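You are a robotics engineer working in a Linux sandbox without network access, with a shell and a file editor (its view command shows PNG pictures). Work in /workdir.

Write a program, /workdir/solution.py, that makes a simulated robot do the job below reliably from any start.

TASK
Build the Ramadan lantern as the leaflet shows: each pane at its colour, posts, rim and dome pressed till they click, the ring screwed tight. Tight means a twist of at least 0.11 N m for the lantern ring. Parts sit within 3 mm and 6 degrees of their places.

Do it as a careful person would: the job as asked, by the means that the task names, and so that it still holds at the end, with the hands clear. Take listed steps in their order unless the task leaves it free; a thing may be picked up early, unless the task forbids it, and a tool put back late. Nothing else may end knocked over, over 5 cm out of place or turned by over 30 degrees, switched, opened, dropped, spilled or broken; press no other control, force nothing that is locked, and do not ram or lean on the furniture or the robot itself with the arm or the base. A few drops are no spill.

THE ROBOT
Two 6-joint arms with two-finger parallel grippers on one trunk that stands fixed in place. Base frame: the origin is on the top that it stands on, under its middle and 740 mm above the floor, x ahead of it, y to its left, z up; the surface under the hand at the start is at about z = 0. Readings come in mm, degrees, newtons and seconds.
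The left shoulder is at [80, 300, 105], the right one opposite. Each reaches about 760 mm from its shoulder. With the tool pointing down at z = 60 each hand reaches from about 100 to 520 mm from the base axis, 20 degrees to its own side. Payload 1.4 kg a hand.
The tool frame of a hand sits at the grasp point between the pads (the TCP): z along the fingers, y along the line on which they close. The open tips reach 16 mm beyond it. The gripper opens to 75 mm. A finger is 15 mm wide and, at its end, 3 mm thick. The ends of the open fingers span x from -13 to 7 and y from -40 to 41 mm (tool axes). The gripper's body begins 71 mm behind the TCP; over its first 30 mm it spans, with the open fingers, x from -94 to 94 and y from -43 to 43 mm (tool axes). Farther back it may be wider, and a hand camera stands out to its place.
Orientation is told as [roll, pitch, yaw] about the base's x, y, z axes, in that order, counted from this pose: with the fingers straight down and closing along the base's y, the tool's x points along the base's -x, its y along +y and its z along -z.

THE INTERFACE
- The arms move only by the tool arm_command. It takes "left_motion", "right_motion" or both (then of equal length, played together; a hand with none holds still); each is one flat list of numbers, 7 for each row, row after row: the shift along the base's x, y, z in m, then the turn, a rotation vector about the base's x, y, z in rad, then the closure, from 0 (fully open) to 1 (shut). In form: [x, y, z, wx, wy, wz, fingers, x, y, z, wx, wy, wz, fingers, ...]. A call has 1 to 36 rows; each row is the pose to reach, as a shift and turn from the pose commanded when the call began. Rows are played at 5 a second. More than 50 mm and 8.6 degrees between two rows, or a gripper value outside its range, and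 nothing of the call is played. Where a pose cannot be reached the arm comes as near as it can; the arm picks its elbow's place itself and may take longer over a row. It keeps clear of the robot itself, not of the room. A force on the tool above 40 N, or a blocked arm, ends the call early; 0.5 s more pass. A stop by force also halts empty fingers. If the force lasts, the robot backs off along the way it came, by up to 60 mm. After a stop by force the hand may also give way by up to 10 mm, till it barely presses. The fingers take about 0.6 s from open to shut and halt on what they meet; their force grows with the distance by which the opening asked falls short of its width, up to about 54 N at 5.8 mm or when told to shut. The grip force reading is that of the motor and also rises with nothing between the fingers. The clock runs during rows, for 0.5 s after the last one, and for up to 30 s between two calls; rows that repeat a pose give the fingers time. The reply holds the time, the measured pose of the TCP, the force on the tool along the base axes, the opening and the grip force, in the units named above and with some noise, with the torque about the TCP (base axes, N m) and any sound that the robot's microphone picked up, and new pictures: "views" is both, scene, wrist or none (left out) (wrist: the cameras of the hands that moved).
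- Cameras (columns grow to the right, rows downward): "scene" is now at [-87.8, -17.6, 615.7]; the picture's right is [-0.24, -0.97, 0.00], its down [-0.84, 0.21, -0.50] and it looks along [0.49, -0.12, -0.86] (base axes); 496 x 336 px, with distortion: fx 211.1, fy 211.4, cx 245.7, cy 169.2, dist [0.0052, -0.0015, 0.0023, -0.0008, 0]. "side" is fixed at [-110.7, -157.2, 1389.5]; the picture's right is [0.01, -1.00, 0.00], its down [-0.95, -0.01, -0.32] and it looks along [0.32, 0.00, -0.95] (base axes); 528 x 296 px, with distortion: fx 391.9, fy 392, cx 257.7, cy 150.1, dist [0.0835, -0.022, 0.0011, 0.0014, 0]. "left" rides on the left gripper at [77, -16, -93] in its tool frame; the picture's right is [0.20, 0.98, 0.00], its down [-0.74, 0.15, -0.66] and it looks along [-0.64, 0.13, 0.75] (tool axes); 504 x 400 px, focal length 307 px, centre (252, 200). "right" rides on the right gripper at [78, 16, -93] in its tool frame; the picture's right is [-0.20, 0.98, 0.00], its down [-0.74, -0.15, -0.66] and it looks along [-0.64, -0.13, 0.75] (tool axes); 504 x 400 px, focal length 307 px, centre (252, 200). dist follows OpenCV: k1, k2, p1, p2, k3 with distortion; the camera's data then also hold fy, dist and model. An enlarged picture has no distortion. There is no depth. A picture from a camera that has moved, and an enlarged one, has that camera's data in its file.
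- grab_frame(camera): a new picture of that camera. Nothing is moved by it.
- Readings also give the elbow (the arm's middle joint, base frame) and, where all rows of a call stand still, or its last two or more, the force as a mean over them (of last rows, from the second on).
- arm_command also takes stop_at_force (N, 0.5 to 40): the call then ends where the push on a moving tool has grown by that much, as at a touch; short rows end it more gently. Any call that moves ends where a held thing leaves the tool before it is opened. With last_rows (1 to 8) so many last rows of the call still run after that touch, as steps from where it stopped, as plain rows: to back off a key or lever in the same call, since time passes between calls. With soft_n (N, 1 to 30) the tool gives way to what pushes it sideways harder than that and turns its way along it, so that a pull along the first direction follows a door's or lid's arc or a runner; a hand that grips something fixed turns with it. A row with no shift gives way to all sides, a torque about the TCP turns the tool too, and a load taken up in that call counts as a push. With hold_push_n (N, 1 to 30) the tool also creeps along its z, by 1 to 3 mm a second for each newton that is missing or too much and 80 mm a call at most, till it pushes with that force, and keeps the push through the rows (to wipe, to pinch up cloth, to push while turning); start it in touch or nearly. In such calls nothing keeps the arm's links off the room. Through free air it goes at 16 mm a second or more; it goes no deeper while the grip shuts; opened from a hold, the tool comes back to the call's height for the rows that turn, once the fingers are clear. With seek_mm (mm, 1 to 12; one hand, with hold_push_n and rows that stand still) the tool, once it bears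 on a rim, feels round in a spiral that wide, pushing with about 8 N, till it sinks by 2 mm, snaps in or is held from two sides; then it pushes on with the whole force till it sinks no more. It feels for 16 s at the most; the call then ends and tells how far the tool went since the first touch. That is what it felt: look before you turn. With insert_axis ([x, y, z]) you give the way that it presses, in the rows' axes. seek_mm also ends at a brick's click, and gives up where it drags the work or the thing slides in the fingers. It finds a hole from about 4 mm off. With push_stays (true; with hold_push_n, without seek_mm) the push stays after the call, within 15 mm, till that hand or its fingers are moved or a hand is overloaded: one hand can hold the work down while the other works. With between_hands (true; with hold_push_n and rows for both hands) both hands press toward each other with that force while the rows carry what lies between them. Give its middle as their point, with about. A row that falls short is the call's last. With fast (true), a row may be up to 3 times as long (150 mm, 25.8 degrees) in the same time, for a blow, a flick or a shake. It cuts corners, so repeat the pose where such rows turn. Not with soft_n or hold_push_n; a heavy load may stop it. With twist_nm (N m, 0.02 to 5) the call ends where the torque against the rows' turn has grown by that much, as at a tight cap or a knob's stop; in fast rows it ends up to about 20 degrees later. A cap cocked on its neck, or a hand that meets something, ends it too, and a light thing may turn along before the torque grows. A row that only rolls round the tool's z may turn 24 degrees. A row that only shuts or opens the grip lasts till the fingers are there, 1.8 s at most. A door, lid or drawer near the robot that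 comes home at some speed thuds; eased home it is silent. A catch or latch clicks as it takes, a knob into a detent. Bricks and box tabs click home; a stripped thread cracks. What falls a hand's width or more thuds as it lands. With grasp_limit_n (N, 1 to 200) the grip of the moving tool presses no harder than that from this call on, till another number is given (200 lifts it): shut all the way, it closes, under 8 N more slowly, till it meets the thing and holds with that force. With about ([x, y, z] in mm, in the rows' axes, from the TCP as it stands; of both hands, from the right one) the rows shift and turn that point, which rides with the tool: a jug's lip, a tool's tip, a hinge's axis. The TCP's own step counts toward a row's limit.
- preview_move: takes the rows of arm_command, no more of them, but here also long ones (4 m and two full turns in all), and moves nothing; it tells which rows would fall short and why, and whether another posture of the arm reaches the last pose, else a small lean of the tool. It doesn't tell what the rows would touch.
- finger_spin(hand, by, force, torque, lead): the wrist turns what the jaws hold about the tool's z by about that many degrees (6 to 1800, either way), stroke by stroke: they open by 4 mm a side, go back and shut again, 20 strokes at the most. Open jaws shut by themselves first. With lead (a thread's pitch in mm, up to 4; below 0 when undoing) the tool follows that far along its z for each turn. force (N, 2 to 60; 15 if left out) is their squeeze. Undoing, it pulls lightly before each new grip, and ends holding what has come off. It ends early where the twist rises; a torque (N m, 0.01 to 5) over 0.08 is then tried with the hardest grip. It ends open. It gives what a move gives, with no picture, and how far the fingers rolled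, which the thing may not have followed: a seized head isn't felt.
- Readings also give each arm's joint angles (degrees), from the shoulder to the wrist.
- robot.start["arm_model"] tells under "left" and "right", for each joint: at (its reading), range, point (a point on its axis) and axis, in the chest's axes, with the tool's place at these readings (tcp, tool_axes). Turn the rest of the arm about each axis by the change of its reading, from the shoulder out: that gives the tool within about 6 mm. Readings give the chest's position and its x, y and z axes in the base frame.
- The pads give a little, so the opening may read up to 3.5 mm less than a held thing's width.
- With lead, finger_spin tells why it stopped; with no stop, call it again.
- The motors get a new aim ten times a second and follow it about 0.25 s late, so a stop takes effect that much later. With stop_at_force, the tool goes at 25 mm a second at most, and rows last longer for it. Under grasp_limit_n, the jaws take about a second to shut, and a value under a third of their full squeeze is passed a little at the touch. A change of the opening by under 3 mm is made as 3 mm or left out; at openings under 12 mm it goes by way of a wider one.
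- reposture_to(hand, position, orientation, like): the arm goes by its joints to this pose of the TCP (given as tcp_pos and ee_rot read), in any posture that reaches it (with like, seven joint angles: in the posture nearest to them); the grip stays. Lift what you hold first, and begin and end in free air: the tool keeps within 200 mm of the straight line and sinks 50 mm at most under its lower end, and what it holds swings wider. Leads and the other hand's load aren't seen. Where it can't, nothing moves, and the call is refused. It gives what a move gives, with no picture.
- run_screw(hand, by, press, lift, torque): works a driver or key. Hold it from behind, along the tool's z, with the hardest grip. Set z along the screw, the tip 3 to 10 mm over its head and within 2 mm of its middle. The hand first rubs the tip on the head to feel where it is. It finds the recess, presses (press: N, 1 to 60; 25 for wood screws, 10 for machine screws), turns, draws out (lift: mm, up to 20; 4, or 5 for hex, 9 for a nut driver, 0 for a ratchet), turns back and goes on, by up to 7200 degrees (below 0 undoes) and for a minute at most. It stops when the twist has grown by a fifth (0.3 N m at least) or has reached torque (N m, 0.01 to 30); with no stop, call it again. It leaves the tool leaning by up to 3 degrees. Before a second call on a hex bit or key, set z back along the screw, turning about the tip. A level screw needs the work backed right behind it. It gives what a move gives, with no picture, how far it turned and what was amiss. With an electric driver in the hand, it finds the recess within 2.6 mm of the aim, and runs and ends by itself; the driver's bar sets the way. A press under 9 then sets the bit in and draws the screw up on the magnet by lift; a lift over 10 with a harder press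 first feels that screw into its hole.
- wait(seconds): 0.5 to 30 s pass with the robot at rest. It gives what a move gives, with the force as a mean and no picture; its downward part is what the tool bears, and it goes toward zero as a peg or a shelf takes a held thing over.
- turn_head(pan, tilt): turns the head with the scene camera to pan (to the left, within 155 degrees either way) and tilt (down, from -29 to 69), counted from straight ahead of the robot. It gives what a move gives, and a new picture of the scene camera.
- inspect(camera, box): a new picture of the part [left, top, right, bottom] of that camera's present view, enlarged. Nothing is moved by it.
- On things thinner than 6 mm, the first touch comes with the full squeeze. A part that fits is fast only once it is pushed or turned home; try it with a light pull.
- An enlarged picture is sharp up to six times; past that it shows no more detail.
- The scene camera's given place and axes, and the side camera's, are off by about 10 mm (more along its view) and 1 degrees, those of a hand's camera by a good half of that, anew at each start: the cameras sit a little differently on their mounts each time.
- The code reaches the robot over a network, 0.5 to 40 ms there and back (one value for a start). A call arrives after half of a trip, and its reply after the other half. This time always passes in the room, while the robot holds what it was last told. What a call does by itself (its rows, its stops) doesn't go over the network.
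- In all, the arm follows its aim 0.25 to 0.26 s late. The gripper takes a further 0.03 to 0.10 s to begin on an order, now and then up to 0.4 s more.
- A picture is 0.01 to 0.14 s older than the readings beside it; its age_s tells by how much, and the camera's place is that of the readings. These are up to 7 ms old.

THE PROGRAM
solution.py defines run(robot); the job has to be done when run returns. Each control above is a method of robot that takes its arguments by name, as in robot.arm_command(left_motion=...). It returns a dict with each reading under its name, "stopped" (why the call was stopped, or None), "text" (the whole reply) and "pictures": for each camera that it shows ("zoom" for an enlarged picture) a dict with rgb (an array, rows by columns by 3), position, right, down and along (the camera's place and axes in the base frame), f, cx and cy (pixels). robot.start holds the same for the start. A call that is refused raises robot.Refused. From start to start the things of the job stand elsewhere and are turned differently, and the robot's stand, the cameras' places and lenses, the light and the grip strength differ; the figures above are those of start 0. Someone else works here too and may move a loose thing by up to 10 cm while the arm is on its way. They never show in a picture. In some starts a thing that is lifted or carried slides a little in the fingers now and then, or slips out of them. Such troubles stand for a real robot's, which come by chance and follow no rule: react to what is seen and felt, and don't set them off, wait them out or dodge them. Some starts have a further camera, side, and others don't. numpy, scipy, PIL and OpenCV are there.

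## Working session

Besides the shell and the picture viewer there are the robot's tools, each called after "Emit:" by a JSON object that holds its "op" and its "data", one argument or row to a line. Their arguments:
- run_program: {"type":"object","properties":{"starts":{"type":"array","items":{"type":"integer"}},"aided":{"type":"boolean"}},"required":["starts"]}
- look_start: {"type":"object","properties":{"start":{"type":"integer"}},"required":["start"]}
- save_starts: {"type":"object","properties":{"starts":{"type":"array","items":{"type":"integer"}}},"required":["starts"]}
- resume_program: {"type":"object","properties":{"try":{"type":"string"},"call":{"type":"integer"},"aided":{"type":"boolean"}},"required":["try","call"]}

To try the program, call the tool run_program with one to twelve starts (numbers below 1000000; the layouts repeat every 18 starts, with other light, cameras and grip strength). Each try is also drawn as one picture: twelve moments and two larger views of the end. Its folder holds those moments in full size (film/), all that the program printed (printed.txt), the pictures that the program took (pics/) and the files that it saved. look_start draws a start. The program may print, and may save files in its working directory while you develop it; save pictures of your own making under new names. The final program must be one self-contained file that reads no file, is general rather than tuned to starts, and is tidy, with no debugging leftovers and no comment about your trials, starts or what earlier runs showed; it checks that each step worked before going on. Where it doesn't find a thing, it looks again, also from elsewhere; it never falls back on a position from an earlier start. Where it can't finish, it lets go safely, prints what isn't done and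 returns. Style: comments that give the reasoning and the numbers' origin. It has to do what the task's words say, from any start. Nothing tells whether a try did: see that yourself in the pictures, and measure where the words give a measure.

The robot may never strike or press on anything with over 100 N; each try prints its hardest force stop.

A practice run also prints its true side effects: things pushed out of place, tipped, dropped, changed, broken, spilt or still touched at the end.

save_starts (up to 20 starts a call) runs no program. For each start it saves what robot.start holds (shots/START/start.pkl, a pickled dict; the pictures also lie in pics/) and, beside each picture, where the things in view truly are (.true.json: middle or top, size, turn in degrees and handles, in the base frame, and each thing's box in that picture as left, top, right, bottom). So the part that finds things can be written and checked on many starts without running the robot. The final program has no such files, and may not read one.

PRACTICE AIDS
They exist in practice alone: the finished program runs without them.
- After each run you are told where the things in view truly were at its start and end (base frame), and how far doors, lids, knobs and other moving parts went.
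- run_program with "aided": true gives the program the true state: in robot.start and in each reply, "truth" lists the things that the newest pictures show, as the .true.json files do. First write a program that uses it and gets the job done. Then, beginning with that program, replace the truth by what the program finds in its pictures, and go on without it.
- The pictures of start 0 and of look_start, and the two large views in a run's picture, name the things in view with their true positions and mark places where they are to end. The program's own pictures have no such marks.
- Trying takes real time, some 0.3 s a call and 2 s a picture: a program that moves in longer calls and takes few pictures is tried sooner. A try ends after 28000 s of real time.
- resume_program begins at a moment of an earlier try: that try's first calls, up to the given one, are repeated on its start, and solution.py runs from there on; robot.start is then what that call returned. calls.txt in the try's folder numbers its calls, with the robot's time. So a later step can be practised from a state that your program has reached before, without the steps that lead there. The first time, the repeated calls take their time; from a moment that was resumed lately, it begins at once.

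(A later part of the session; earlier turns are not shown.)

```bash
cd /workdir && cat dev/find.py dev/dbg.py dev/tcom.py dev/t14.py dev/t17.py dev/t18.py dev/t19.py dev/t21.py build.sh; cat tmp/f1.py
```

```text
# ---------------------------------------------------------------- finding things on the table

TABLE = block(np.arange(90, 560, 4), np.arange(-780, 720, 4), (0,))


class Pattern:
    """A model in one of the ways that it rests on the table. It looks the same again after a turn by period."""

    def __init__(self, model, rest=np.eye(4), period=360.0):
        points = apply(rest, np.vstack([q.points for q in model]))
        middle = (points.min(0) + points.max(0)) / 2
        self.model, self.rest, self.height = model, shifted(-middle[0], -middle[1], -points[:, 2].min()) @ rest, np.ptp(points[:, 2])
        self.radius = np.linalg.norm(points[:, :2] - middle[:2], axis=1).max()
        self.blur = np.clip(self.radius / 24, 2.0, 10.0)
        self.yaws = np.linspace(0, period, math.ceil(np.radians(period) * self.radius / (2.5 * self.blur)), endpoint=False)

    @functools.lru_cache(None)
    def probes(self, slope, yaw):
        """Points just inside and outside its outline, and their colours, for an eye that looks along x and so far down."""
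        eye = shifted(z=self.height / 2) @ ry(90 + slope) @ rz(-90) @ shifted(z=-600)
        scale = min(1.5, 140 / math.hypot(self.radius, self.height / 2))
        view = View({'rgb': np.zeros((8, 8, 3)), 'f': 600 * scale, 'cx': 160, 'cy': 160}, eye)
        view.h = view.w = 320
        T = rz(yaw) @ self.rest
        spots, n, colours = outline(view, self.model, T)
        some = np.linspace(0, len(spots) - 1, min(len(spots), 60)).astype(int)
        spots, out = apply(T, spots[some]), self.blur * n[some] @ view.R[:, :2].T
        return np.stack([spots - out, spots + 1.4 * out]), colours[some]

    def search(self, view, spots, blockers):
        """The best score (0 to 1) at each of these spots of the table, and the yaw that gives it."""
        scores, yaws = np.zeros((2, len(spots)))
        middle = spots + Z * self.height / 2
        shown = np.flatnonzero(view.inside(view.project(middle)) & (view.depth(middle) > 80))
        if not len(shown):
            return scores, yaws
        k = view.f / np.median(view.depth(middle[shown]))
        free = 1 - view.mask([apply(T, q.points) for model, T in view.blockers + blockers for q in model], k).astype(np.float32)
        free[[0, -1]] = free[:, [0, -1]] = 0
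        around = cv2.blur(view.map(self.model[0].colour) * free, (int(1.5 * min(self.radius, 60) * k) + 1,) * 2)
        shown = shown[sample(around, view.project(middle[shown])) > 0.12]
        ray = middle[shown] - view.o
        bearing = np.degrees(np.arctan2(ray[:, 1], ray[:, 0]))
        slopes = 12 * np.round(np.degrees(np.arctan2(-ray[:, 2], np.hypot(*ray.T[:2]))) / 12)
        maps = {c: np.dstack([cv2.GaussianBlur(view.map(c), (0, 0), 0.6 * self.blur * k), free]) for c in {q.colour for q in self.model}}
        for slope in np.unique(slopes):
            group = shown[slopes == slope]
            frames = (inv(view.T) @ shifted(*spots[group].T) @ rz(bearing[slopes == slope]))[:, :3].astype(np.float32)
            for yaw in self.yaws:
                points, colours = self.probes(slope, yaw)
                total, seen = 0, 0.25 * len(colours) + 1      # so a thing that is mostly hidden scores low
                for c in set(colours):
                    P = points[:, colours == c].reshape(-1, 3).T.astype(np.float32)
                    d = frames[:, :, :3] @ P + frames[:, :, 3:]
                    uv = np.stack([view.c[i] + view.f * d[:, i] / np.maximum(d[:, 2], 1) for i in (0, 1)], -1)
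                    inner, outer = np.split(sample(maps[c], uv), 2, axis=1)
                    weight = inner[..., 1] * outer[..., 1]
                    total, seen = total + np.sum(weight * np.clip(inner[..., 0] - outer[..., 0], -0.3, 1), 1), seen + weight.sum(1)
                better = total / seen > scores[group]
                scores[group[better]], yaws[group[better]] = (total / seen)[better], (bearing[slopes == slope] + yaw)[better]
        return scores, yaws


def candidates(views, patterns, spots, blockers, count=3):
    """The poses at which the patterns match these views best, with their scores, best first."""
    found = []
    for pattern in patterns:
        near = spots[np.all(spots[:, :2] % (4 if pattern.blur < 4 else 8) < 4, 1)]
        scores, yaws = np.array([pattern.search(view, near, blockers) for view in views]).transpose(1, 0, 2)
        yaws, scores = yaws[scores.argmax(0), np.arange(len(near))], scores.max(0)
        for _ in range(count):
            k = np.argmax(scores)
            found.append((scores[k], shifted(*near[k]) @ rz(yaws[k]) @ pattern.rest))
            scores[np.linalg.norm(near - near[k], axis=1) < max(25, 0.6 * pattern.radius)] = 0
    return [(score, T) for score, T in sorted(found, key=lambda f: -f[0])[:count] if score > 0.1]


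def find_wall(views, outward, offsets):
    """How far along this axis the table's grey meets a wall's colour."""
    line = offsets[:, None, None] * outward + np.arange(-800, 800, 10)[:, None] * np.cross(Z, outward)
    scores = 0
    for view in views:
        table, wall, beyond = (sample(view.map(colour), view.project(line + d * outward))
                               for colour, d in (('table', -4), ('wall', 4), ('wall', 16)))
        scores = scores + np.sum(table * np.minimum(wall, beyond) * view.inside(view.project(line)) * (line[..., 0] > 0), 1)
    return offsets[np.argmax(scores)], scores.max(), np.sort(scores[np.abs(offsets - offsets[np.argmax(scores)]) > 25])[-1]
# ---- dev only
import pickle, time, traceback, os
np.set_printoptions(precision=2, suppress=True, linewidth=200)
DBG = dict(n=0, cell=None, t0=time.time(), truth={}, time=0)
def show(T): return np.r_[T[:3, 3], Rot.from_matrix(T[:3, :3]).as_euler('xyz', degrees=True)]
def fmt(a):
    if isinstance(a, tuple): a = np.array(a, float)
    if isinstance(a, np.ndarray): return str(show(a) if a.shape == (4, 4) else a).replace('  ', ' ').replace('  ', ' ')
    return '%.2f' % a if isinstance(a, float) else str(a)
def drawn(v, items, blockers=()):
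    im = np.clip(v.rgb[:, :, ::-1] * 1.25, 0, 255).astype(np.uint8).copy()
    for model, T, *bl in items:
        P, n, c = outline(v, model, T, bl[0] if bl else blockers)
        if not len(P): continue
        uv = v.project(apply(T, P)); off, cl = find_edges(v, uv, n, c, 3); kk = v.f / max(60, np.median(v.depth(apply(T, P))))
        for p, o, k in zip(uv, off, cl):
            cv2.circle(im, tuple(np.round(p * 8).astype(int)), 6, (0, 255, 0) if k > 0.17 and abs(o) < max(1.2, .4 * kk) else (255, 0, 255), -1, cv2.LINE_AA, 3)
    return im
def note(*a, view=None, items=(), blockers=()):
    tag = ''
    if view is not None:
        DBG['n'] += 1; tag = '#%d' % DBG['n']
        cv2.imwrite('v%03d.jpg' % DBG['n'], drawn(view, items, blockers), [cv2.IMWRITE_JPEG_QUALITY, 88])
    with open('log.txt', 'a') as f: print('c%d' % DBG.get('calls', 0), *map(fmt, a), tag, file=f)
_call = Cell.call
def _logged(self, control, **k):
    DBG['calls'] = DBG.get('calls', 0) + 1
    t = time.time(); r = _call(self, control, **k); DBG[control] = DBG.get(control, 0) + time.time() - t; DBG['last'] = r if 'left_contact_force' in r else DBG.get('last'); DBG['time'] = r.get('time', DBG['time'])
    if r.get('truth'):
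        DBG['now'] = r['truth']
        for t in (r['truth']['things'] if isinstance(r['truth'], dict) else r['truth']): DBG['truth'][t['name']] = t
    if control == 'arm_command':
        extra = [l for l in r['text'].split('\n') if not l.startswith(('time', 'left_', 'right_', 'chest', 'head', 'right j', 'left j'))]
        if extra or r['stopped']: note('  TEXT', r['stopped'], extra, [k for k in r if not k.startswith(('left', 'right', 'chest', 'head'))])
    return r
Cell.call = _logged
def keepview(v):
    return dict(rgb=v.raw, f=v.f, cx=v.c[0], cy=v.c[1], T=v.T, name=v.name, blockers=[([(q.colour, q.points) for q in m], T) for m, T in v.blockers])
_vinit = View.__init__
def _vi(self, pic, *a, **k):
    _vinit(self, pic, *a, **k); self.raw = pic['rgb']
View.__init__ = _vi
def truthT(t): return shifted(t['centre'][0], t['centre'][1], t['foot_top_z'][0]) @ rz(t['yaw'])
def run(robot):
    import cProfile, pstats
    pr = cProfile.Profile()
    try: pr.runcall(main, robot)
    except Exception as e: print(' < '.join('%s:%d' % (f.name, f.lineno) for f in traceback.extract_tb(e.__traceback__)[:1:-1]), repr(e))
    pstats.Stats(pr, stream=open('prof.txt', 'w')).sort_stats('cumtime').print_stats(45)
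    print('real %.0f sim %.0f calls %d arm %.0f pics %.0f' % (time.time() - DBG['t0'], DBG['time'], DBG.get('calls', 0), DBG.get('arm_command', 0), DBG.get('inspect', 0)))
def save_state(cell, name):
    plain = lambda o, keys: {k: getattr(o, k) for k in keys if hasattr(o, k)}
    st = dict(calls=DBG['calls'], cell=plain(cell, ('lens', 'floor', 'head_error', 'sightings', 'marks', 'colours')),
              arms={h: dict(plain(a, ('errors', 'slack', 'lag', 'side', 'sag', 'free_sag', 'closure', 'grip', 'push', 'aim', 'mount', 'q')), held=cell.things.index(a.held) if a.held else None) for h, a in cell.arms.items()},
              things=[dict(plain(t, ('name', 'T', 'slack', 'seat')), holder=cell.things.index(t.holder) if t.holder else None) for t in cell.things])
    pickle.dump(st, open('state_%s.pkl' % name, 'wb')); print('state', name, DBG['calls'], 'sim', DBG['time'])
def load_state(robot, path, make):
    st = pickle.load(open(path, 'rb')); robot.start['pictures'] = st['cell']['lens']; DBG['calls'] = st['calls']
    if 'left_tcp_pos' not in robot.start: print('no readings in start')
    cell = Cell(robot); cell.__dict__.update(st['cell']); make(cell, st)
    for t, d in zip(cell.things, st['things']):
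        t.T, t.slack, t.seat = None if d['T'] is None else small(sixes(d['T'])), d['slack'], d['seat']; h = d.get('holder', 1 if d['seat'] is not None else None); t.holder = None if h is None else cell.things[h]
    for h, a in cell.arms.items():
        a.__dict__.update(st['arms'][h]); a.held = None if a.held is None else cell.things[a.held]
    return cell
def make(cell, st=None):
    wall=lambda x,y:Thing('wall',[Piece(None,block(x,y,(0,900)))],np.eye(4),3)
    cell.things+=[wall((548,900),(-900,900)),wall((-100,900),(465,900)),wall((-100,900),(-900,-620)),Thing('leaflet',[Piece(None,[(x,y,z) for y in (-560,-145) for x,z in ((425,0),(510,280),(600,0),(600,280))])],np.eye(4),3)]
    cell.colours=('blue','red','green')*2; cell.base.model=base_model(cell.colours)
    cell.panes=[Thing(c+' pane',pane_model(c),turns=2) for c in ('red','red','green','green','blue','blue')]
    cell.posts=[Thing('post',POST,turns=24) for _ in range(6)]
    cell.candle,cell.rim,cell.dome,cell.crown,cell.ring=Thing('candle',CANDLE,turns=24),Thing('rim',RIM,turns=6),Thing('dome',dome_model(),turns=6),Thing('crown',CROWN,turns=24),Thing('ring',ring_model(),turns=2)
    cell.racks=[Thing('pane rack',PANE_RACK),Thing('post rack',POST_RACK)]
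    cell.things+=cell.panes+cell.posts+[cell.candle,cell.rim,cell.dome,cell.crown,cell.ring]+cell.racks
def park(a): a.travel(shifted(230,300*SIDE[a.hand],240)@ry(-25)@DOWN)
def setup(robot):
    cell=Cell(robot); make(cell); tr=robot.start['truth']; tr=tr['things'] if isinstance(tr,dict) else tr
    by=lambda n:sorted([t for t in tr if n in t['name']],key=lambda t:-t['centre'][1])
    for p,t in zip(cell.panes+cell.posts,by('pane')+by('post')): p.T=truthT(t)
    for p in (cell.base,cell.candle,cell.rim,cell.crown): p.T=truthT(by(p.name)[0])
    for r,ps,a in zip(cell.racks,(cell.panes,cell.posts),(10,-2)): r.T=shifted(*np.mean([p.T[:2,3] for p in ps],0))@rz(a)
    cell.dome.T=shifted(290,-255); cell.ring.T=shifted(292,-411,10.4)@rz(146)@rx(-99); cell.dome.slack=cell.ring.slack=15
    cell.lens['scene']=cell.call('turn_head',pan=0,tilt=54)['pictures']['scene']
    for a in cell.arms.values(): park(a)
    base=cell.base; bt=base.T; cell.marks.append(np.r_[bt[:2,3],heading(bt[:,0])])
    v=cell.look('scene',apply(bt,base.points),30); F=fit([v],base.model,bt,20,2,search=30,reach=6); F=fit([v],base.model,F.T,10,2); cell.sight(v,F,0)
    for a in (cell.left,cell.right): calibrate_arm(cell,a,base,6); park(a)
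    print(np.array(cell.calibrate())); print(cell.marks,show(bt)); cell.floor=0
    save_state(cell,'calib'); return cell
def main(robot):
    cell=load_state(robot,'/workdir/runs/017_start12/state_looked.pkl',make); a=cell.right
    cell.dome.T=shifted(292,-255.3)@rz(58); cell.ring.T=shifted(300,-406.5,13.3)@rz(142)@rx(-102); cell.dome.slack=cell.ring.slack=0
    base=cell.base
    grasps=held_at((0,(WELL_SIDE+BASE_SIDE)/2,BASE_TOP-8),[0,8],(0,0,16))
    goal=shifted(245,-15)@rz(heading(base.T[:,0])+20)
    G=base.alike[:,None]@grasps
    sc=np.min([ease(a,T@G,66,[base]) for T in (base.T,goal,shifted(z=40)@base.T)],0)-0.03*np.abs(ik('right',goal@G)[...,5])
    g=G.reshape(-1,4,4)[np.argmax(sc)]
    take(a,base,g,66,52.5,0)
    drag(a,goal); note('end',base.T,goal)
    let_go(a,66); base.T=shifted(*base.T[:2,3])@rz(heading(base.T[:,0])); see(a,base)
    cell.marks.append(np.r_[base.T[:2,3],heading(base.T[:,0])])
    calibrate_arm(cell,a,base,3); park(a); calibrate_arm(cell,cell.left,base,4)
    print(np.array(cell.calibrate()),cell.marks)
    save_state(cell,'dragged')
    set_candle(cell,cell.candle)
    save_state(cell,'candle')
def main(robot):
    cell=load_state(robot,'/workdir/runs/032_start12/state_crown.pkl',make)
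    ring=cell.ring; arm=cell.right
    look_over(arm,ring,(200,280),search=20)
    tilts=np.arange(70,91,5.0)
    grasps=rz(90)@held_at((0,0,6),tilts,(2.5,0,12.5))
    seat=cell.crown.seat@shifted(z=CROWN_HEIGHT); seats=seat@rz(np.arange(0,360,10))
    arm,ring.T,grasp=choose_grasp([arm],ring,grasps,0.2*tilts,36,30,cell.base.T@seats,15)
    take(arm,ring,grasp,36,22.4,30)
    ok=ease(arm,cell.base.T@shifted(z=9)@seats@inv(arm.grip),22,[ring])>10
    k=max(range(36),key=lambda k:np.cumprod(ok[k-np.arange(36)]).sum()); n=np.cumprod(ok[k-np.arange(36)]).sum()
    note('range',k,n); seat=seats[k]
    bring(arm,shifted(z=20)@seat)
    entry=shifted(z=9.5)@seat
    hover(arm,shifted(z=3)@entry)
    save_state(cell,'hover')
    def rep(*t): L=DBG['last']; note(*t,offset(arm,seat),'F',np.array(L['right_contact_force']),np.array(L['right_ft_torque']),'W',arm.wrench(arm.grip[:3,3]),arm.width)
    arm.line(tool_for(arm,shifted(z=-5)@entry),step=2,touching=True); rep('down')
    measure(arm,ring); rep('seen')
    for radius in (1.6,):
        trip=np.vstack([circle(radius,-5,8),(radius,0,-5),(0,0,-5)])
        arm.line(*[tool_for(arm,shifted(*p)@entry) for p in trip],step=2,touching=True); rep('rub')
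    z=offset(arm,seat)[2]
    for a in range(20,10*n-9,20):
        arm.line(*[tool_for(arm,shifted(z=z-3)@seat@rz(-b)) for b in (a-10,a)],step=6,touching=True); rep('turn',a)
    measure(arm,ring); rep('seen')
    save_state(cell,'turned')
    arm.line(shifted(z=4)@arm.T,step=2,touching=True); rep('pull')
    measure(arm,ring); rep('seen')
def main(robot):
    cell=load_state(robot,'/workdir/runs/033_start12/state_hover.pkl',make)
    ring=cell.ring; arm=cell.right
    seat=cell.crown.seat@shifted(z=CROWN_HEIGHT)@rz(90)
    measure(arm,ring,3)
    seat=seat@rz(-20)
    entry=shifted(z=9.5)@seat
    arm.line(shifted(z=4)@arm.T)
    hover(arm,shifted(z=5)@entry)
    hover(arm,shifted(z=2)@entry)
    def rep(*t): L=DBG['last']; note(*t,offset(arm,seat),'F',np.array(L['right_contact_force']),np.array(L['right_ft_torque']),arm.width)
    def push(f): return arm.torques(np.r_[-f*Z,0,0,0],arm.grip[:3,3])
    arm.line(tool_for(arm,shifted(z=-3)@entry),step=1.5,touching=True); rep('down')
    measure(arm,ring); rep('seen')
    arm.line(tool_for(arm,shifted(z=-3)@entry),step=0.5,push=push(3),touching=True); rep('push')
    measure(arm,ring); rep('seen')
    if norm(offset(arm,seat)[:2])>1.8: return
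    z=offset(arm,seat)[2]
    for a in range(20,81,20):
        arm.line(*[tool_for(arm,shifted(z=z-1)@seat@rz(-b)) for b in (a-10,a)],step=6,push=push(3),touching=True); rep('turn',a)
    measure(arm,ring); rep('seen')
    arm.relax(); rep('relaxed')
    save_state(cell,'turned')
    arm.line(shifted(z=2)@arm.T,step=1,push=push(-1.5),touching=True); rep('pull')
    measure(arm,ring); rep('seen')
def main(robot):
    cell=load_state(robot,'/workdir/runs/035_start12/state_grip11.pkl',make)
    ring=cell.ring; arm=cell.right; base=cell.base
    seat=cell.crown.seat@shifted(z=CROWN_HEIGHT)
    def rep(*t): L=DBG['last']; note(*t,offset(arm,seat),'F',np.array(L['right_contact_force']),np.array(L['right_ft_torque']),arm.width,DBG['time'])
    z,yaw=3.6,78.19
    G=held_at((0,0,RING_LOOP),60,(0,0,10))
    start=125+45; a=start+wrap(yaw-start,90)
    pose_at=lambda b:base.T@shifted(z=z)@seat@rz(b)@G
    for n in range(20):
        try:
            arm.line(*[pose_at(b) for b in np.linspace(a,start-90,13)[1:]],step=14 if z>1.2 else 6,touching=True,twist_nm=0.12,rest=0); rep('stroke',z)
        except Stopped:
            rep('STOP'); break
        yaw=heading((inv(base.T@seat)@ring.T)[:,0]); arm.held=None; arm.fingers(60); z-=0.25
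        cell.set_in(ring,base,shifted(z=z)@seat@rz(yaw))
        a=start+wrap(yaw-start,90)
        arm.line(*[pose_at(b) for b in np.linspace(start-90,a,13)[1:]],step=14,rest=0)
        if n%3==2:
            F=measure(arm,ring); rel=inv(base.T@seat)@F.T; d=wrap(heading(rel[:,0])-yaw); yaw+=d; a+=d
            note('RING',n,rel[2,3],yaw,d,base.T,F.share)
        note('miss',apply(arm.T,(0,0,10))-apply(pose_at(a),(0,0,10)),arm.width)
        arm.fingers(0); ring.holder=None; arm.held,arm.grip=ring,inv(arm.T)@base.T@shifted(z=z)@seat@rz(yaw)
        save_state(cell,'grip%d'%n)
    else: return
    for m in (0.05,0.1,0.15,0.2,0.25,0.3,0.35,0.4):
        for k in range(2):
            b=heading((inv(base.T@seat)@arm.T@inv(G))[:,0])
            arm.line(pose_at(b-1),step=1,push=arm.torques([0,0,0,0,0,-m],(0,0,10)),touching=True); rep('m',m,cell.heard)
    measure(arm,ring); note(base.T)
def main(robot):
    cell=Cell(robot); views=[]
    cell.lens['scene']=cell.call('turn_head',pan=0,tilt=52)['pictures']['scene']
    for a in cell.arms.values(): a.travel(np.array([0,-30,52,85,0,0.]),parking=True)
    for x in ((120,340),(300,560)):
        for y in (-510,-170,170,510):
            views.append(keepview(cell.look('scene',block(x,(y-200,y+200),(0,100)),0)))
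    for y in (-350,350):
        views.append(keepview(cell.look('scene',block((250,550),(y-380,y+380),(0,150)),0)))
    views.append(keepview(cell.look('scene')))
    for a in cell.arms.values():
        a.park(); views.append(keepview(cell.look(a.hand)))
    pickle.dump((views,DBG['truth']),open('data.pkl','wb'))
    robot.turn_head(pan=150,tilt=-20)
#!/bin/sh
cd /workdir/dev; cat "$@" > ../solution.py; python3 -m pyflakes ../solution.py 2>/dev/null; python3 -m py_compile ../solution.py
exec(open('/workdir/dev/dv.py').read()); exec(compile(open('/workdir/dev/find.py').read(),'find','exec'))
HIGH=np.array([0,-30,52,85,0,0.])
bl=[b for h in SIDE for b in arm_blockers(h,HIGH,75)]
def rack(model,part,): return model+[q.placed(shifted(0,y,RACK_FLOOR)) for y in RACK_PLACES for q in part]
def leaf(W=412,H=294,D=118): return [Piece('paper',[(x+t,y,z) for y in (-W/2,W/2) for x,z in ((0,0),(D,H)) for t in (0,1)])]
P=dict(leaflet=Pattern(leaf()),base=Pattern([Piece('painted',q.points) for q in base_model()],period=60),panes=Pattern(rack(PANE_RACK,pane_model('glass')),period=180),posts=Pattern(rack(POST_RACK,POST),period=180),
  dome=Pattern(dome_model()[:4],period=60),rim=Pattern(RIM,period=60),crown=Pattern([Piece('teal',CROWN[0].points)],period=1),ring=Pattern(ring_model(),rx(-102)),candle=Pattern(CANDLE,period=1))
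ims=[]
for d in sorted(glob.glob('/workdir/runs/038_*')):
    if len(sys.argv)>1 and d[-2:] not in sys.argv[1:]: continue
    views=[load(d+'/pics/%03d_zoom'%k,bl) for k in range(5,13)]; ov=load(d+'/pics/015_zoom',bl)
    blockers=[]; print(d[-2:])
    for n,p in P.items():
        if n=='leaflet': continue
        t=time.time(); C=candidates(views,[p],TABLE,blockers); t=time.time()-t
        T=C[0][1]; F=fit([v for v in views if v.inside(v.project(T[:3,3]))],p.model,T,(10,10,3),(1,1,8),0,pose(p=T[:3,3]),blockers,reach=5)
        print('  %-7s %.1fs'%(n,t),' | '.join('%.2f %4.0f %4.0f'%(s,*T[:2,3]) for s,T in C),' fit %.2f %d'%(F.share,F.count),show(F.T).round())
        blockers.append((p.model,F.T))
```

```bash
cd /workdir && cat dev/dv.py; cat tmp/lay.py; cat tmp/m.py; ls runs/038_start18 runs/038_start18/pics; ls shots | head -30; ls tmp | wc -l
```

```text
# offline helpers
import json, pickle, glob, sys, os, time
for _f in ('geo','see','body','parts','room','arm','cell','skills'): exec(compile(open(f'/workdir/dev/{_f}.py').read(),_f,'exec'))
np.set_printoptions(precision=2,suppress=True,linewidth=170)
camT=camera_pose
def mkview(p,blockers=(),T=None):
    v=View(p,camT(p) if T is None else T,blockers); v.raw=p['rgb']; return v
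def loadpic(f):
    f=f[:-4] if f.endswith('.png') else f
    p=json.load(open(f+'.json')); p['rgb']=cv2.imread(f+'.png')[:,:,::-1]; return p
def load(f,blockers=()): return mkview(loadpic(f),blockers)
def draw(v,items,blockers=(),gain=1.3,sc=1):
    im=np.clip(getattr(v,'raw',v.rgb)[:,:,::-1]*gain,0,255).astype(np.uint8).copy()
    if sc!=1: im=cv2.resize(im,None,fx=sc,fy=sc,interpolation=cv2.INTER_CUBIC)
    for model,T in items:
        X,n,c=outline(v,model,T,blockers)
        if not len(X): continue
        uv=v.project(apply(T,X)); off,cl=find_edges(v,uv,n,c,3); kk=v.f/max(60,np.median(v.depth(apply(T,X))))
        for p,o,k in zip(uv,off,cl):
            cv2.circle(im,tuple(np.round(((p+0.5)*sc-0.5)*8).astype(int)),6,(0,255,0) if k>0.17 and abs(o)<max(1.2,.4*kk) else (255,0,255),-1,cv2.LINE_AA,3)
    return im
def mont(ims,cols,out='/workdir/tmp/a.png'):
    H=max(i.shape[0] for i in ims); W=max(i.shape[1] for i in ims); rows=(len(ims)+cols-1)//cols
    M=np.zeros((rows*H,cols*W,3),np.uint8)
    for k,i in enumerate(ims): M[k//cols*H:k//cols*H+i.shape[0],k%cols*W:k%cols*W+i.shape[1]]=i
    cv2.imwrite(out,M)
def show(T): return np.r_[T[:3,3],Rot.from_matrix(T[:3,:3]).as_euler('xyz',degrees=True)]
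def readT(r,h):
    a=r[h+'_ee_rot']; return shifted(*r[h+'_tcp_pos'])@rz(a[2])@ry(a[1])@rx(a[0])@DOWN
def unkeep(k):
    v=View(k,k['T'],[([Piece(c,p,rough=True) for c,p in m],T) for m,T in k['blockers']]); v.raw=k['rgb']; v.name=k['name']; return v
def truthT(t): return shifted(t['centre'][0], t['centre'][1], t['foot_top_z'][0]) @ rz(t['yaw'])
src=open('/workdir/tmp/f1.py').read().split('ims=[]')[0]; exec(src)
P['leaflet']=Pattern(leaf(424,294,80)); P['base']=Pattern(base_model(('glass',)*6),period=60)
out={}
for d in sorted(glob.glob('/workdir/runs/038_*')):
    n=int(d[-2:])%18
    views=[load(d+'/pics/%03d_zoom'%k,bl) for k in range(5,13)]; ov=load(d+'/pics/015_zoom',bl); o2=load(d+'/pics/013_zoom',bl)
    tr=json.load(open(glob.glob(f'/workdir/shots/{n}/pics/*scene.true.json')[0])); tr=tr['things'] if isinstance(tr,dict) else tr
    by=lambda s:[t for t in tr if s in t['name']]
    blockers=[]; F={}; txt=''
    for k,p in P.items():
        vs=[ov] if k=='leaflet' else views
        C=candidates(vs,[p],TABLE,blockers); T=C[0][1]
        f=fit([v for v in ([o2] if k=='leaflet' else views) if v.inside(v.project(T[:3,3]))],p.model,T,(10,10,.5),(.2,.2,8),0,pose(p=T[:3,3]),blockers,reach=12 if k=='leaflet' else 5)
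        F[k]=f.T; blockers.append((p.model,f.T)); txt+=' %s %.2f/%.2f %.2f'%(k,C[0][0],C[1][0] if len(C)>1 else 0,f.share)
    print(n,txt)
    true={k:np.mean([t['centre'][:2] for t in by(s)],0) for k,s in (('base','base'),('rim','rim'),('panes','pane'),('posts','post'),('crown','crown'),('candle','candle')) if by(s)}
    A=np.array([np.r_[F[k][:2,3],1] for k in true]); b=np.array([true[k]-F[k][:2,3] for k in true])
    A0=A-np.r_[A[:,:2].mean(0),0]; M=np.linalg.solve(A0.T@A0+np.diag([3e3,3e3,0]),A0.T@b)
    fix=lambda p:p+(np.r_[p,1]-np.r_[A[:,:2].mean(0),0])@M
    L={}
    for k,T in F.items():
        T=T.copy(); T[:2,3]=true.get(k,fix(T[:2,3])); L[k]=T
        if k!='ring': L[k]=shifted(*T[:2,3])@rz(heading(T[:,0]))
    L['leaflet']=shifted(*L['leaflet'][:2,3]); L['panes']=shifted(*true['panes'])@rz(by('pane')[0]['yaw']); L['posts']=shifted(*true['posts'])@rz(by('post')[0]['yaw']+90)
    L['base']=shifted(*true['base'])@rz(by('base')[0]['yaw'])
    if n==7: L['ring']=shifted(165,-352,13.3)@rz(-50)@rx(-102)
    W=[find_wall(views,a,np.arange(*r,2.))[0] for a,r in ((X,(400,700)),(Y,(330,850)),(-Y,(330,850)))]
    L['walls']=(fix([W[0],100])[0],fix([350,W[1]])[1],fix([300,-W[2]])[1]); out[n]=L
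    print('    walls',np.round(L['walls']),'leaflet',L['leaflet'][:2,3].round(),'dome',L['dome'][:2,3].round(),'ring',show(L['ring']).round(),np.abs(A0@M-b).max().round(1))
pickle.dump(out,open('/workdir/tmp/layouts.pkl','wb'))
import sys, cv2, numpy as np
# usage: m.py out cols scale files...
out=sys.argv[1]; cols=int(sys.argv[2]); sc=float(sys.argv[3]); fs=sys.argv[4:]
ims=[cv2.imread(f) for f in fs]
ims=[cv2.resize(i,None,fx=sc,fy=sc,interpolation=cv2.INTER_CUBIC if sc>1 else cv2.INTER_AREA) for i in ims]
H=max(i.shape[0] for i in ims); W=max(i.shape[1] for i in ims)
rows=(len(ims)+cols-1)//cols
M=np.zeros((rows*H,cols*W,3),np.uint8)
for k,(i,f) in enumerate(zip(ims,fs)):
    cv2.putText(i,f.split('/')[-1][:-4],(3,14),0,0.45,(0,255,255),1)
    M[k//cols*H:k//cols*H+i.shape[0],k%cols*W:k%cols*W+i.shape[1]]=i
cv2.imwrite(out,M)
runs/038_start18:
calls.txt
film
film.png
pics
printed.txt
prof.txt
solution.py

runs/038_start18/pics:
000_left.json
000_left.png
000_right.json
000_right.png
000_scene.json
000_scene.png
000_side.json
000_side.png
001_scene.json
001_scene.png
005_zoom.json
005_zoom.png
006_zoom.json
006_zoom.png
007_zoom.json
007_zoom.png
008_zoom.json
008_zoom.png
009_zoom.json
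009_zoom.png
010_zoom.json
010_zoom.png
011_zoom.json
011_zoom.png
012_zoom.json
012_zoom.png
013_zoom.json
013_zoom.png
014_zoom.json
014_zoom.png
015_zoom.json
015_zoom.png
0
1
10
11
12
13
14
15
16
17
2
3
4
5
6
7
8
9
51
```

```bash
cd /workdir && python3 tmp/m.py tmp/ov.png 3 1.0 runs/038_start{18,19,20,21,22,25,26,27,28,31,33,35}/pics/015_zoom.png && python3 -c "
from PIL import Image; print(Image.open('tmp/ov.png').size)"
```

```text
(1488, 1324)
```

View /workdir/tmp/ov.png

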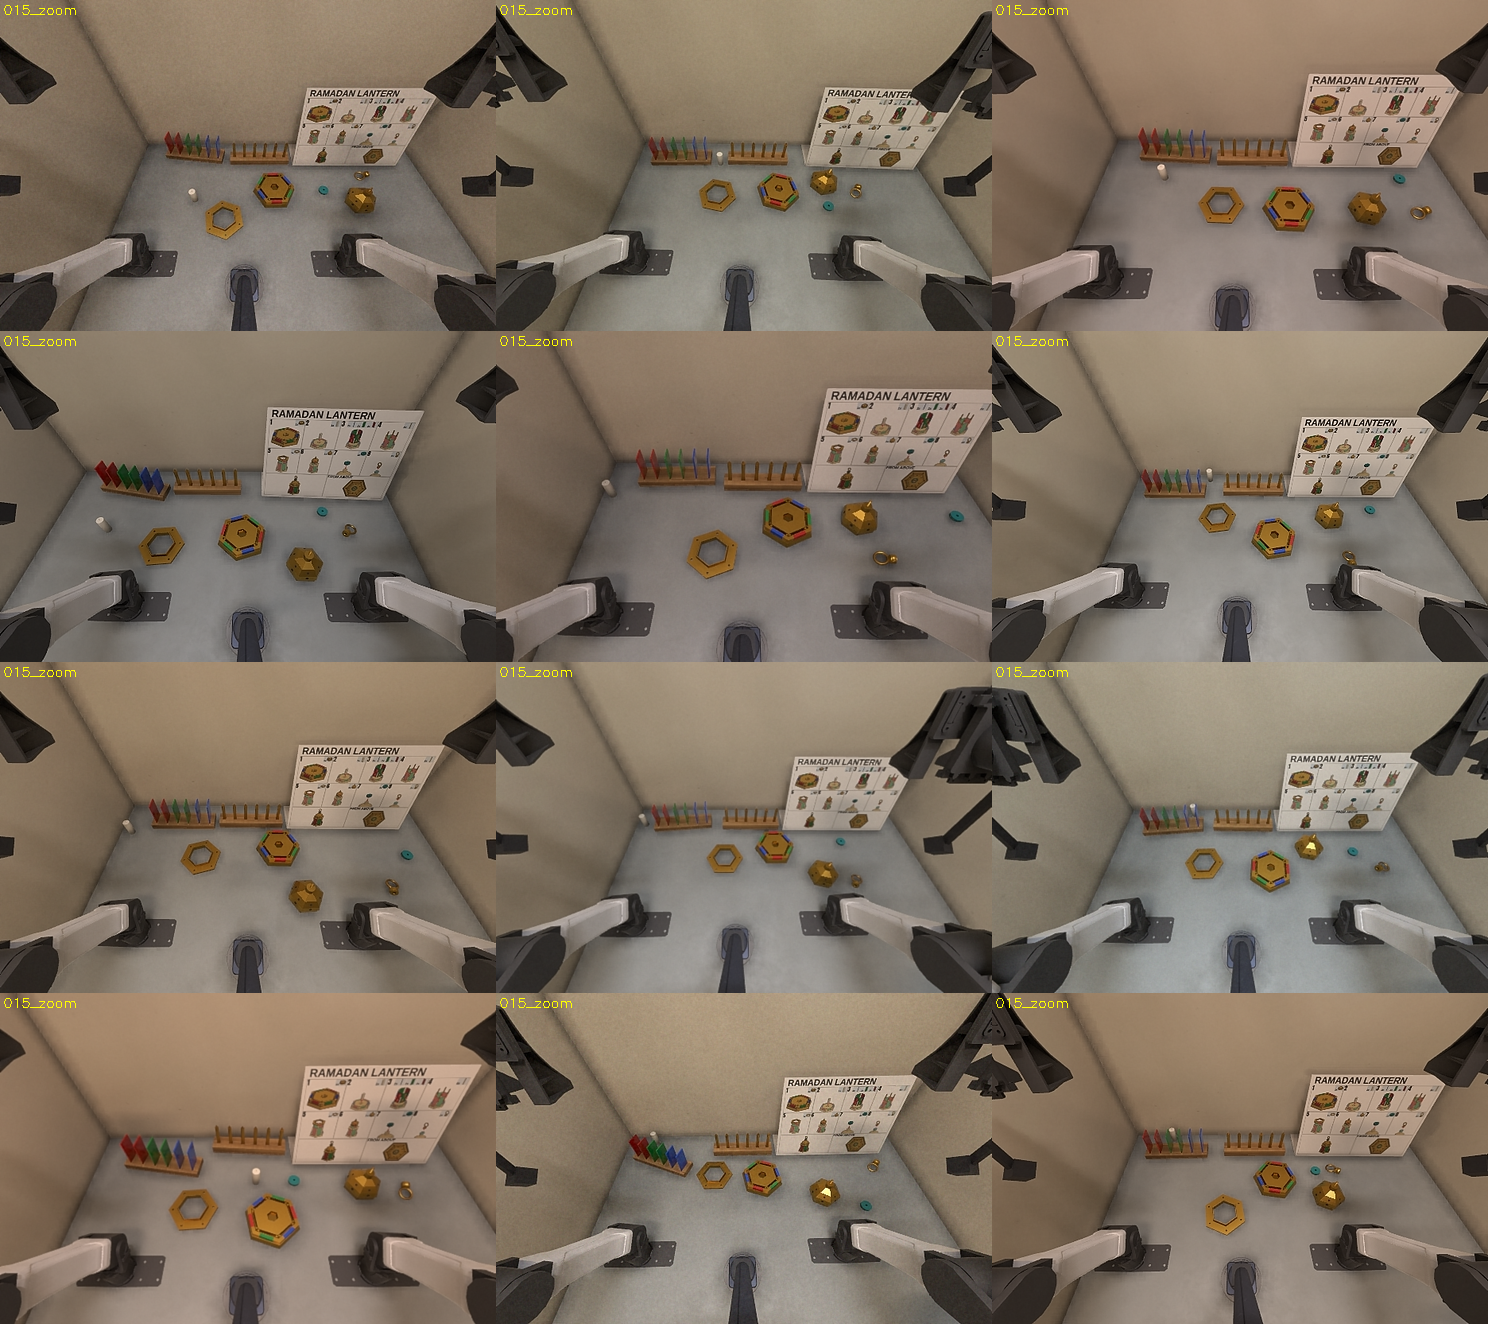

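```bash
cd /workdir && for r in 033 034 035; do echo == $r; grep -v '^c[0-9]*    #' runs/${r}_start12/log.txt | grep -v 'far\|lantern' | cut -c1-190 | head -42; done
```

```text
== 033
c703 see ring [ 299.9 -404.6 15.23 -101.86 -0.11 141.26] [ 1.25 -1.59 -1.8 0.14 0.74 0.05] 0.92 275 #1
c703 grasp ring 19.90 right [ -0. -11.43 11.65 -180.  75. -90. ] 
c706 see ring [ 302.2 -402.72 15.92 -102.38 -0.14 141.69] [-0.62 -0.08 -2.99 -0.52 -0.41 -0.13] 0.96 252 #2
c708 see ring [ 303.31 -403.7 15.23 -102.59 -0.03 141.88] [-1.48 0.66 0.23 -0.21 -0.21 0.07] 0.97 284 #3
c709 at grasp [-0.43 0.16 0.73 0.14 0.23 0.03] 
c710 closed 20.90 51.60 
c711 lifted 20.90 
c711 range 9 12 
c714 watch 0 129 [ 0.64 -0.02 -0.77] 1.85 0.83 
c716 held [-2.21 0.23 3.5 ] [-0.07 -0.11 0.01] 0.59 152 rel [ -1.92 -1.94 233.49 -0.38 0.79 90.44] 
c719 held [1.06 0.23 0.53] [-0.02 0.24 -0.13] 0.56 145 rel [ -0.21 0.87 228.63 -0.17 0.39 90.32] 
c720 hover 1.16 [-0.02 -0.35 0.29 -0.02 -0.24 0.15] 
c721 down [ 0.04 0.21 8.67 0.41 -1.06 0.15] F [ 1.1 -0.4 1.8] [-0.05 0. 0. ] W [ 1.88 0.52 -0.41 -0.26 0.23 0.6 ] 20.90 
c723 held [0.78 0.18 0.04] [-0.03 -0.16 -0.09] 0.53 131 rel [ 0.16 -0.26 223.34 0.42 -0.99 90.2 ] 
c723 seen [-0.26 -0.16 7.94 0.42 -0.99 0.2 ] F [ 1.1 -0.4 1.8] [-0.05 0. 0. ] W [ 2.82 0.27 -0.46 -0.21 0.35 0.72] 20.90 
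c724 rub [ 0.6 0.49 8.21 0.65 -1.31 -0.16] F [ 1.1 -0.2 1.3] [-0.03 0.02 0.02] W [14.21 -6.72 6.52 -2.78 0.93 5.42] 20.90 
c725 turn 20 [ -1.5 1.35 9.09 0.76 -0.56 -19.59] F [1.5 0. 1.8] [-0.04 0.03 -0.01] W [ 3.68 0.95 2.2 -1.24 0.3 0.83] 20.90 
c726 turn 40 [ -3.38 1.54 9.71 1.3 -0.19 -39.54] F [1.8 0.2 1.5] [-0.03 0.05 0.03] W [ 5.7 4.73 4.38 -1.85 0.87 0.66] 20.90 
c727 turn 60 [ -1.38 3.14 11.4 2.11 -0.01 -59.3 ] F [ 0.2 -2.3 -1.5] [ 0.02 -0.02 0.02] W [ 2.42 5.08 4.7 -1.72 1.03 -0.33] 20.90 
c728 turn 80 [ -0.18 3.75 11.03 2.94 0.95 -79.63] F [ 0.3 -1.2 -0.9] [ 0. 0. -0.01] W [ 0.7 6.32 5.91 -1.94 1.78 -1.14] 20.90 
c729 turn 100 [ 0.7 3.55 10.2 3.46 1.7 -99.73] F [ 1.7 -0.7 -0.7] [0.02 0. 0.03] W [-8.34 11.35 8.7 -2.79 3.57 -4.63] 20.90 
c731 held [-1.06 0.18 -0.58] [-0.01 -0.4 -0.15] 0.54 57 rel [ -5.24 2.09 224.34 1.79 3.18 -9.85] 
c731 seen [ 2.09 5.24 8.94 4.09 0.78 -99.86] F [ 1.7 -0.7 -0.7] [0.02 0. 0.03] W [-6.49 11.09 8.03 -2.66 3.45 -4.36] 20.90 
c732 pull [ 1.95 7.36 11.25 5.39 1.63 -100.05] F [-0.5 -0.7 -2.2] [-0.02 0.01 -0.03] W [-0.58 2.74 4.1 -0.9 1.22 -0.92] 20.90 
c734 held [-0.66 0.29 -0.29] [-0.03 -0.44 -0.2 ] 0.54 59 rel [ -7.89 1.51 228.02 2.78 4.31 -9.98] 
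c734 seen [ 1.51 7.89 12.62 5.79 0.73 -100.01] F [-0.5 -0.7 -2.2] [-0.02 0.01 -0.03] W [ 1.77 2.33 3.33 -0.73 1.02 -0.49] 20.90 
== 034
c722 held [-0.79 0.88 0.69] [ 0.01 -1.09 -0.08] 0.61 174 rel [ -0.64 -2. 228.95 0.96 -0.1 90.28] 
c726 held [ 0.05 0.07 -0.51] [-0.09 0.18 -0.04] 0.74 187 rel [ -1.99 -3.72 232.65 0.07 -0.26 70.41] 
c728 hover 5.03 [ 1.97 -0.86 -1.18 -0.07 -0.24 -0.27] 
c730 held [-0. -0.02 -0.06] [-0.09 0.09 0.07] 0.71 178 rel [ 0.82 0.52 227.97 -0.2 -0.17 70.03] 
c732 hover 2.16 [-1.77 -1.02 -0.33 0.02 -0.04 0.06] 
c735 held [-0.03 0.04 -0.03] [-0.08 0.04 0.03] 0.70 169 rel [ -0.48 0.11 226.27 -0.24 -0.08 70.16] 
c735 hover 0.80 [-0.06 0.49 -0.63 -0.24 -0.08 0.15] 
c736 down [ 0.24 -0.22 8.42 0.04 -0.12 -0.13] F [0. 0.3 1.1] [-0.05 0.03 -0.03] 20.90 
c738 held [-0.19 0.08 0.18] [ 0. -0.04 0.02] 0.74 169 rel [ 0.01 -1.44 224.72 0.03 -0.19 69.86] 
c738 seen [-1.36 -0.5 9.32 0.03 -0.19 -0.14] F [0. 0.3 1.1] [-0.05 0.03 -0.03] 20.90 
c739 push [-0.09 0.27 8.06 0.19 -0.23 -0.15] F [0.1 0. 3.4] [ 0.01 0.05 -0.01] 20.90 
c741 held [ 0.34 -0.13 0. ] [ 0.12 -0.37 0.19] 0.77 174 rel [ 0.67 0.65 221.7 0.4 0.04 69.21] 
c741 seen [ 0.84 -0.41 6.3 0.4 0.04 -0.79] F [0.1 0. 3.4] [ 0.01 0.05 -0.01] 20.90 
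c742 turn 20 [ 2.55 -1.32 6.11 0.21 -0.06 -21.17] F [3.3 0.6 3.4] [-0.04 0.12 0.02] 20.90 
c743 turn 40 [ 2.77 -2.11 7.62 0.3 -0.07 -40.85] F [1.8 0.4 1.4] [0.01 0.04 0.06] 20.90 
c744 turn 60 [ 2.51 -2.62 6.88 0.51 -0.34 -60.94] F [ 3.3 -0.4 0.5] [ 0.1 -0.02 0.01] 20.90 
c745 turn 80 [ 1.89 -2.85 6.12 0.31 -0.56 -80.62] F [3.8 0.3 1.1] [ 0.07 -0.01 0.05] 20.90 
c747 held [0.9 0.04 0.88] [ 0.03 0.22 -0.03] 0.51 46 rel [ 0.93 0.25 220.13 0.98 -0.25 -10.11] 
c747 seen [ 0.56 -0.79 4.73 0.65 -0.89 -80.11] F [3.8 0.3 1.1] [ 0.07 -0.01 0.05] 20.90 
c748 relaxed [ 0.58 -0.67 2.88 0.56 -0.96 -80.11] F [ 2.9 1.2 -2.2] [-0.13 0.05 0.06] 20.90 
c749 pull [ 0.81 -0.66 3.48 0.57 -0.99 -80.35] F [ 4.9 -0.3 -4.5] [ 0.08 0.05 -0.01] 20.90 
c751 held [0.13 0.02 0.11] [ 0.03 -0.08 -0.03] 0.56 48 rel [ 0.91 0.26 220.05 1.34 -0.35 -10.35] 
c751 seen [ 0.56 -0.77 4.65 0.87 -1.23 -80.34] F [ 4.9 -0.3 -4.5] [ 0.08 0.05 -0.01] 20.90 
== 035
c750 .............#########################.................................. 
c754 held [0.56 0.01 4.35] [ 0.34 0.15 -3.2 ] 0.70 282 rel [ -0.08 0.09 222.53 0.38 -0.11 -14.45] 
c754 RING 0 7.13 -14.45 -4.09 [237.14 -9.19 -0.66 0.2 0.15 -66.02] 0.70 
c757 closed [ -0.  0.  7.13 0.  0. -14.45] F [ 0.2 2.2 -0.1] [-0.02 0.03 -0.01] 4.30 
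c758 stroke [ 1.23 0.23 8.36 0.48 -0.08 -98.93] F [ 2.2 -1.7 -1.1] [-0.06 0.31 0. ] 4.30 
c762 held [ 0.44 1.27 -0.93] [-2.18 0.42 -1.89] 0.71 263 rel [ -1.3  0.41 221.08 -1.87 0.24 -100.49] 
c762 RING 1 5.68 -100.49 -1.74 [237.85 -10.64 0.65 0.43 0.34 -66.18] 0.71 
c765 closed [ 0.  0.  5.68 0.  0. -100.49] F [-1.4 1.6 -0.1] [ 0.07 -0.02 0.03] 36.50 
c766 stroke [ -1.84 -1.06 6.14 0.09 -0. 170.96] F [ 0.8 -1.3 0.2] [-0.12 -0.03 0.02] 36.50 
c770 held [-0.57 -0.11 0.94] [-0.48 -0.1 1.1 ] 0.72 306 rel [ -0.14 0.11 221.84 -0.68 0.08 171.49] 
c770 RING 2 6.44 171.49 0.28 [236.98 -9.5 0.45 0.16 0.2 -64.87] 0.72 
c773 closed [ 0.  0.  6.44 0.  0. 171.49] F [ 1.3 -1.1 0.6] [-0.06 -0.03 0.01] 4.60 
c774 stroke [ 0.46 -0.51 7.84 0.34 -0.15 80.31] F [ 1.2 -1.1 -2.2] [ 0.02 -0.12 0. ] 4.60 
c778 held [-0.49 -1.14 -0.88] [ 1.92 -0.53 -0.16] 0.71 266 rel [ -1.15 0.51 220.55 1.64 -0.2 80.26] 
c778 RING 3 5.15 80.26 -0.11 [237.9 -10.54 0.73 0.51 0.35 -64.86] 0.71 
c780 closed [ 0. 0. 5.15 -0. -0. 80.26] F [ 1. 2.3 -0.4] [-0.06 0.1 -0.01] 36.50 
c781 stroke [-2.13 -0.93 6.24 0.07 0.06 -8.84] F [ 0.9 -0.4 -1.5] [-0.2 -0.09 0.06] 36.50 
c785 held [0.11 0.05 0.8 ] [ 0.43 0.15 -0.06] 0.72 314 rel [ -0.3 0.11 221.25 0.46 0.05 -8.54] 
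c785 RING 4 5.85 -8.54 0.19 [237.18 -9.07 0.36 0.24 0.33 -65.02] 0.72 
c788 closed [-0. -0. 5.85 0. 0. -8.54] F [-0.4 -0.9 -0.2] [ 0.03 -0.06 0.03] 4.90 
c789 stroke [ 0.04 -0.33 5.99 0.09 0.16 -99.23] F [-0.1 -1.7 -0.9] [-0.02 0.04 0.05] 4.90 
c793 held [ 0.51 1.07 -0.8 ] [-1.88 0.34 -0.96] 0.72 267 rel [ -1.18 0.4 220.06 -1.62 0.03 -99.77] 
c793 RING 5 4.66 -99.77 -0.81 [238.1 -10.12 0.73 0.55 0.44 -65.15] 0.72 
c796 closed [ -0.  0.  4.66 0. -0. -99.77] F [2.3 1.7 0.2] [-0.07 0.24 -0.02] 36.50 
c797 stroke [ -1.64 -0.77 6.08 -0.03 -0.58 171.3 ] F [ 0.7 0.3 -2.1] [-0.18 -0.1 0.04] 36.50 
c801 held [-0.25 0.02 0.79] [-0.27 -0.01 0.85] 0.71 288 rel [ -0.19 -0.01 220.77 -0.37 0.09 171.85] 
c801 RING 6 5.37 171.85 0.64 [237.21 -8.95 0.34 0.21 0.42 -64.74] 0.71 
c803 closed [ -0. -0.  5.37 0. -0. 171.85] F [-0.6 -0.5 0.3] [-0.02 -0.04 0.02] 4.60 
c804 stroke [ 0.79 -0.96 5.4 -0.22 -0.52 79.99] F [ 3.2 -0.7 -2.1] [0. 0.11 0.06] 4.60 
c808 held [-0.45 -0.94 -0.83] [ 1.94 -0.6 -0.01] 0.73 275 rel [ -1.23 0.57 219.54 1.65 -0.22 80.37] 
c808 RING 7 4.14 80.37 0.27 [237.83 -10.21 0.74 0.59 0.5 -64.82] 0.73 
c811 closed [ 0. 0. 4.14 -0. -0. 80.37] F [2.1 0.7 0.3] [-0.02 0.05 0.02] 36.50 
c812 stroke [-1.95 -0.79 5.26 0.08 -0.17 -8.5 ] F [ 0.1 0.4 -1.6] [-0.2 -0.05 0.04] 36.50 
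c816 held [ 0.45 -0.45 0.33] [-0.2 0.69 0.24] 0.74 313 rel [ -0.4 -0.07 219.73 -0.42 0.49 -7.83] 
c816 RING 8 4.33 -7.83 0.67 [237.74 -8.49 0.48 0.55 0.55 -65.22] 0.74 
c819 closed [ 0. -0. 4.33 0. -0. -7.83] F [0.8 2.3 0.2] [ 0.05 0.24 -0.01] 4.90 
c820 stroke [ -0.06 0.7 5.09 0.64 0.47 -99.02] F [ 1.1 -1.6 -1. ] [-0.08 -0.11 0.02] 4.90 
c824 held [ 0.37 1.06 -0.13] [-1.83 0.55 -0.69] 0.72 271 rel [ -1.2 0.57 219.14 -1.67 0.24 -99.28] 
c824 RING 9 3.74 -99.28 -0.41 [238.25 -9.43 0.49 0.64 0.57 -65.38] 0.72 
c826 closed [ 0. -0.  3.74 0. -0. -99.28] F [0.6 2.3 1.4] [-0.04 0.1 -0.04] 36.50 
c827 stroke [ -1.76 -1.06 4.43 -0.67 -0.57 171.22] F [ 0.1 -1.2 -2.6] [-0.11 0.01 0.06] 36.50 
c831 held [-0.36 0.27 0.81] [ 0.05 -0.1 0.33] 0.72 304 rel [ -0.35 -0.21 219.78 -0.04 -0.01 171.78] 
```

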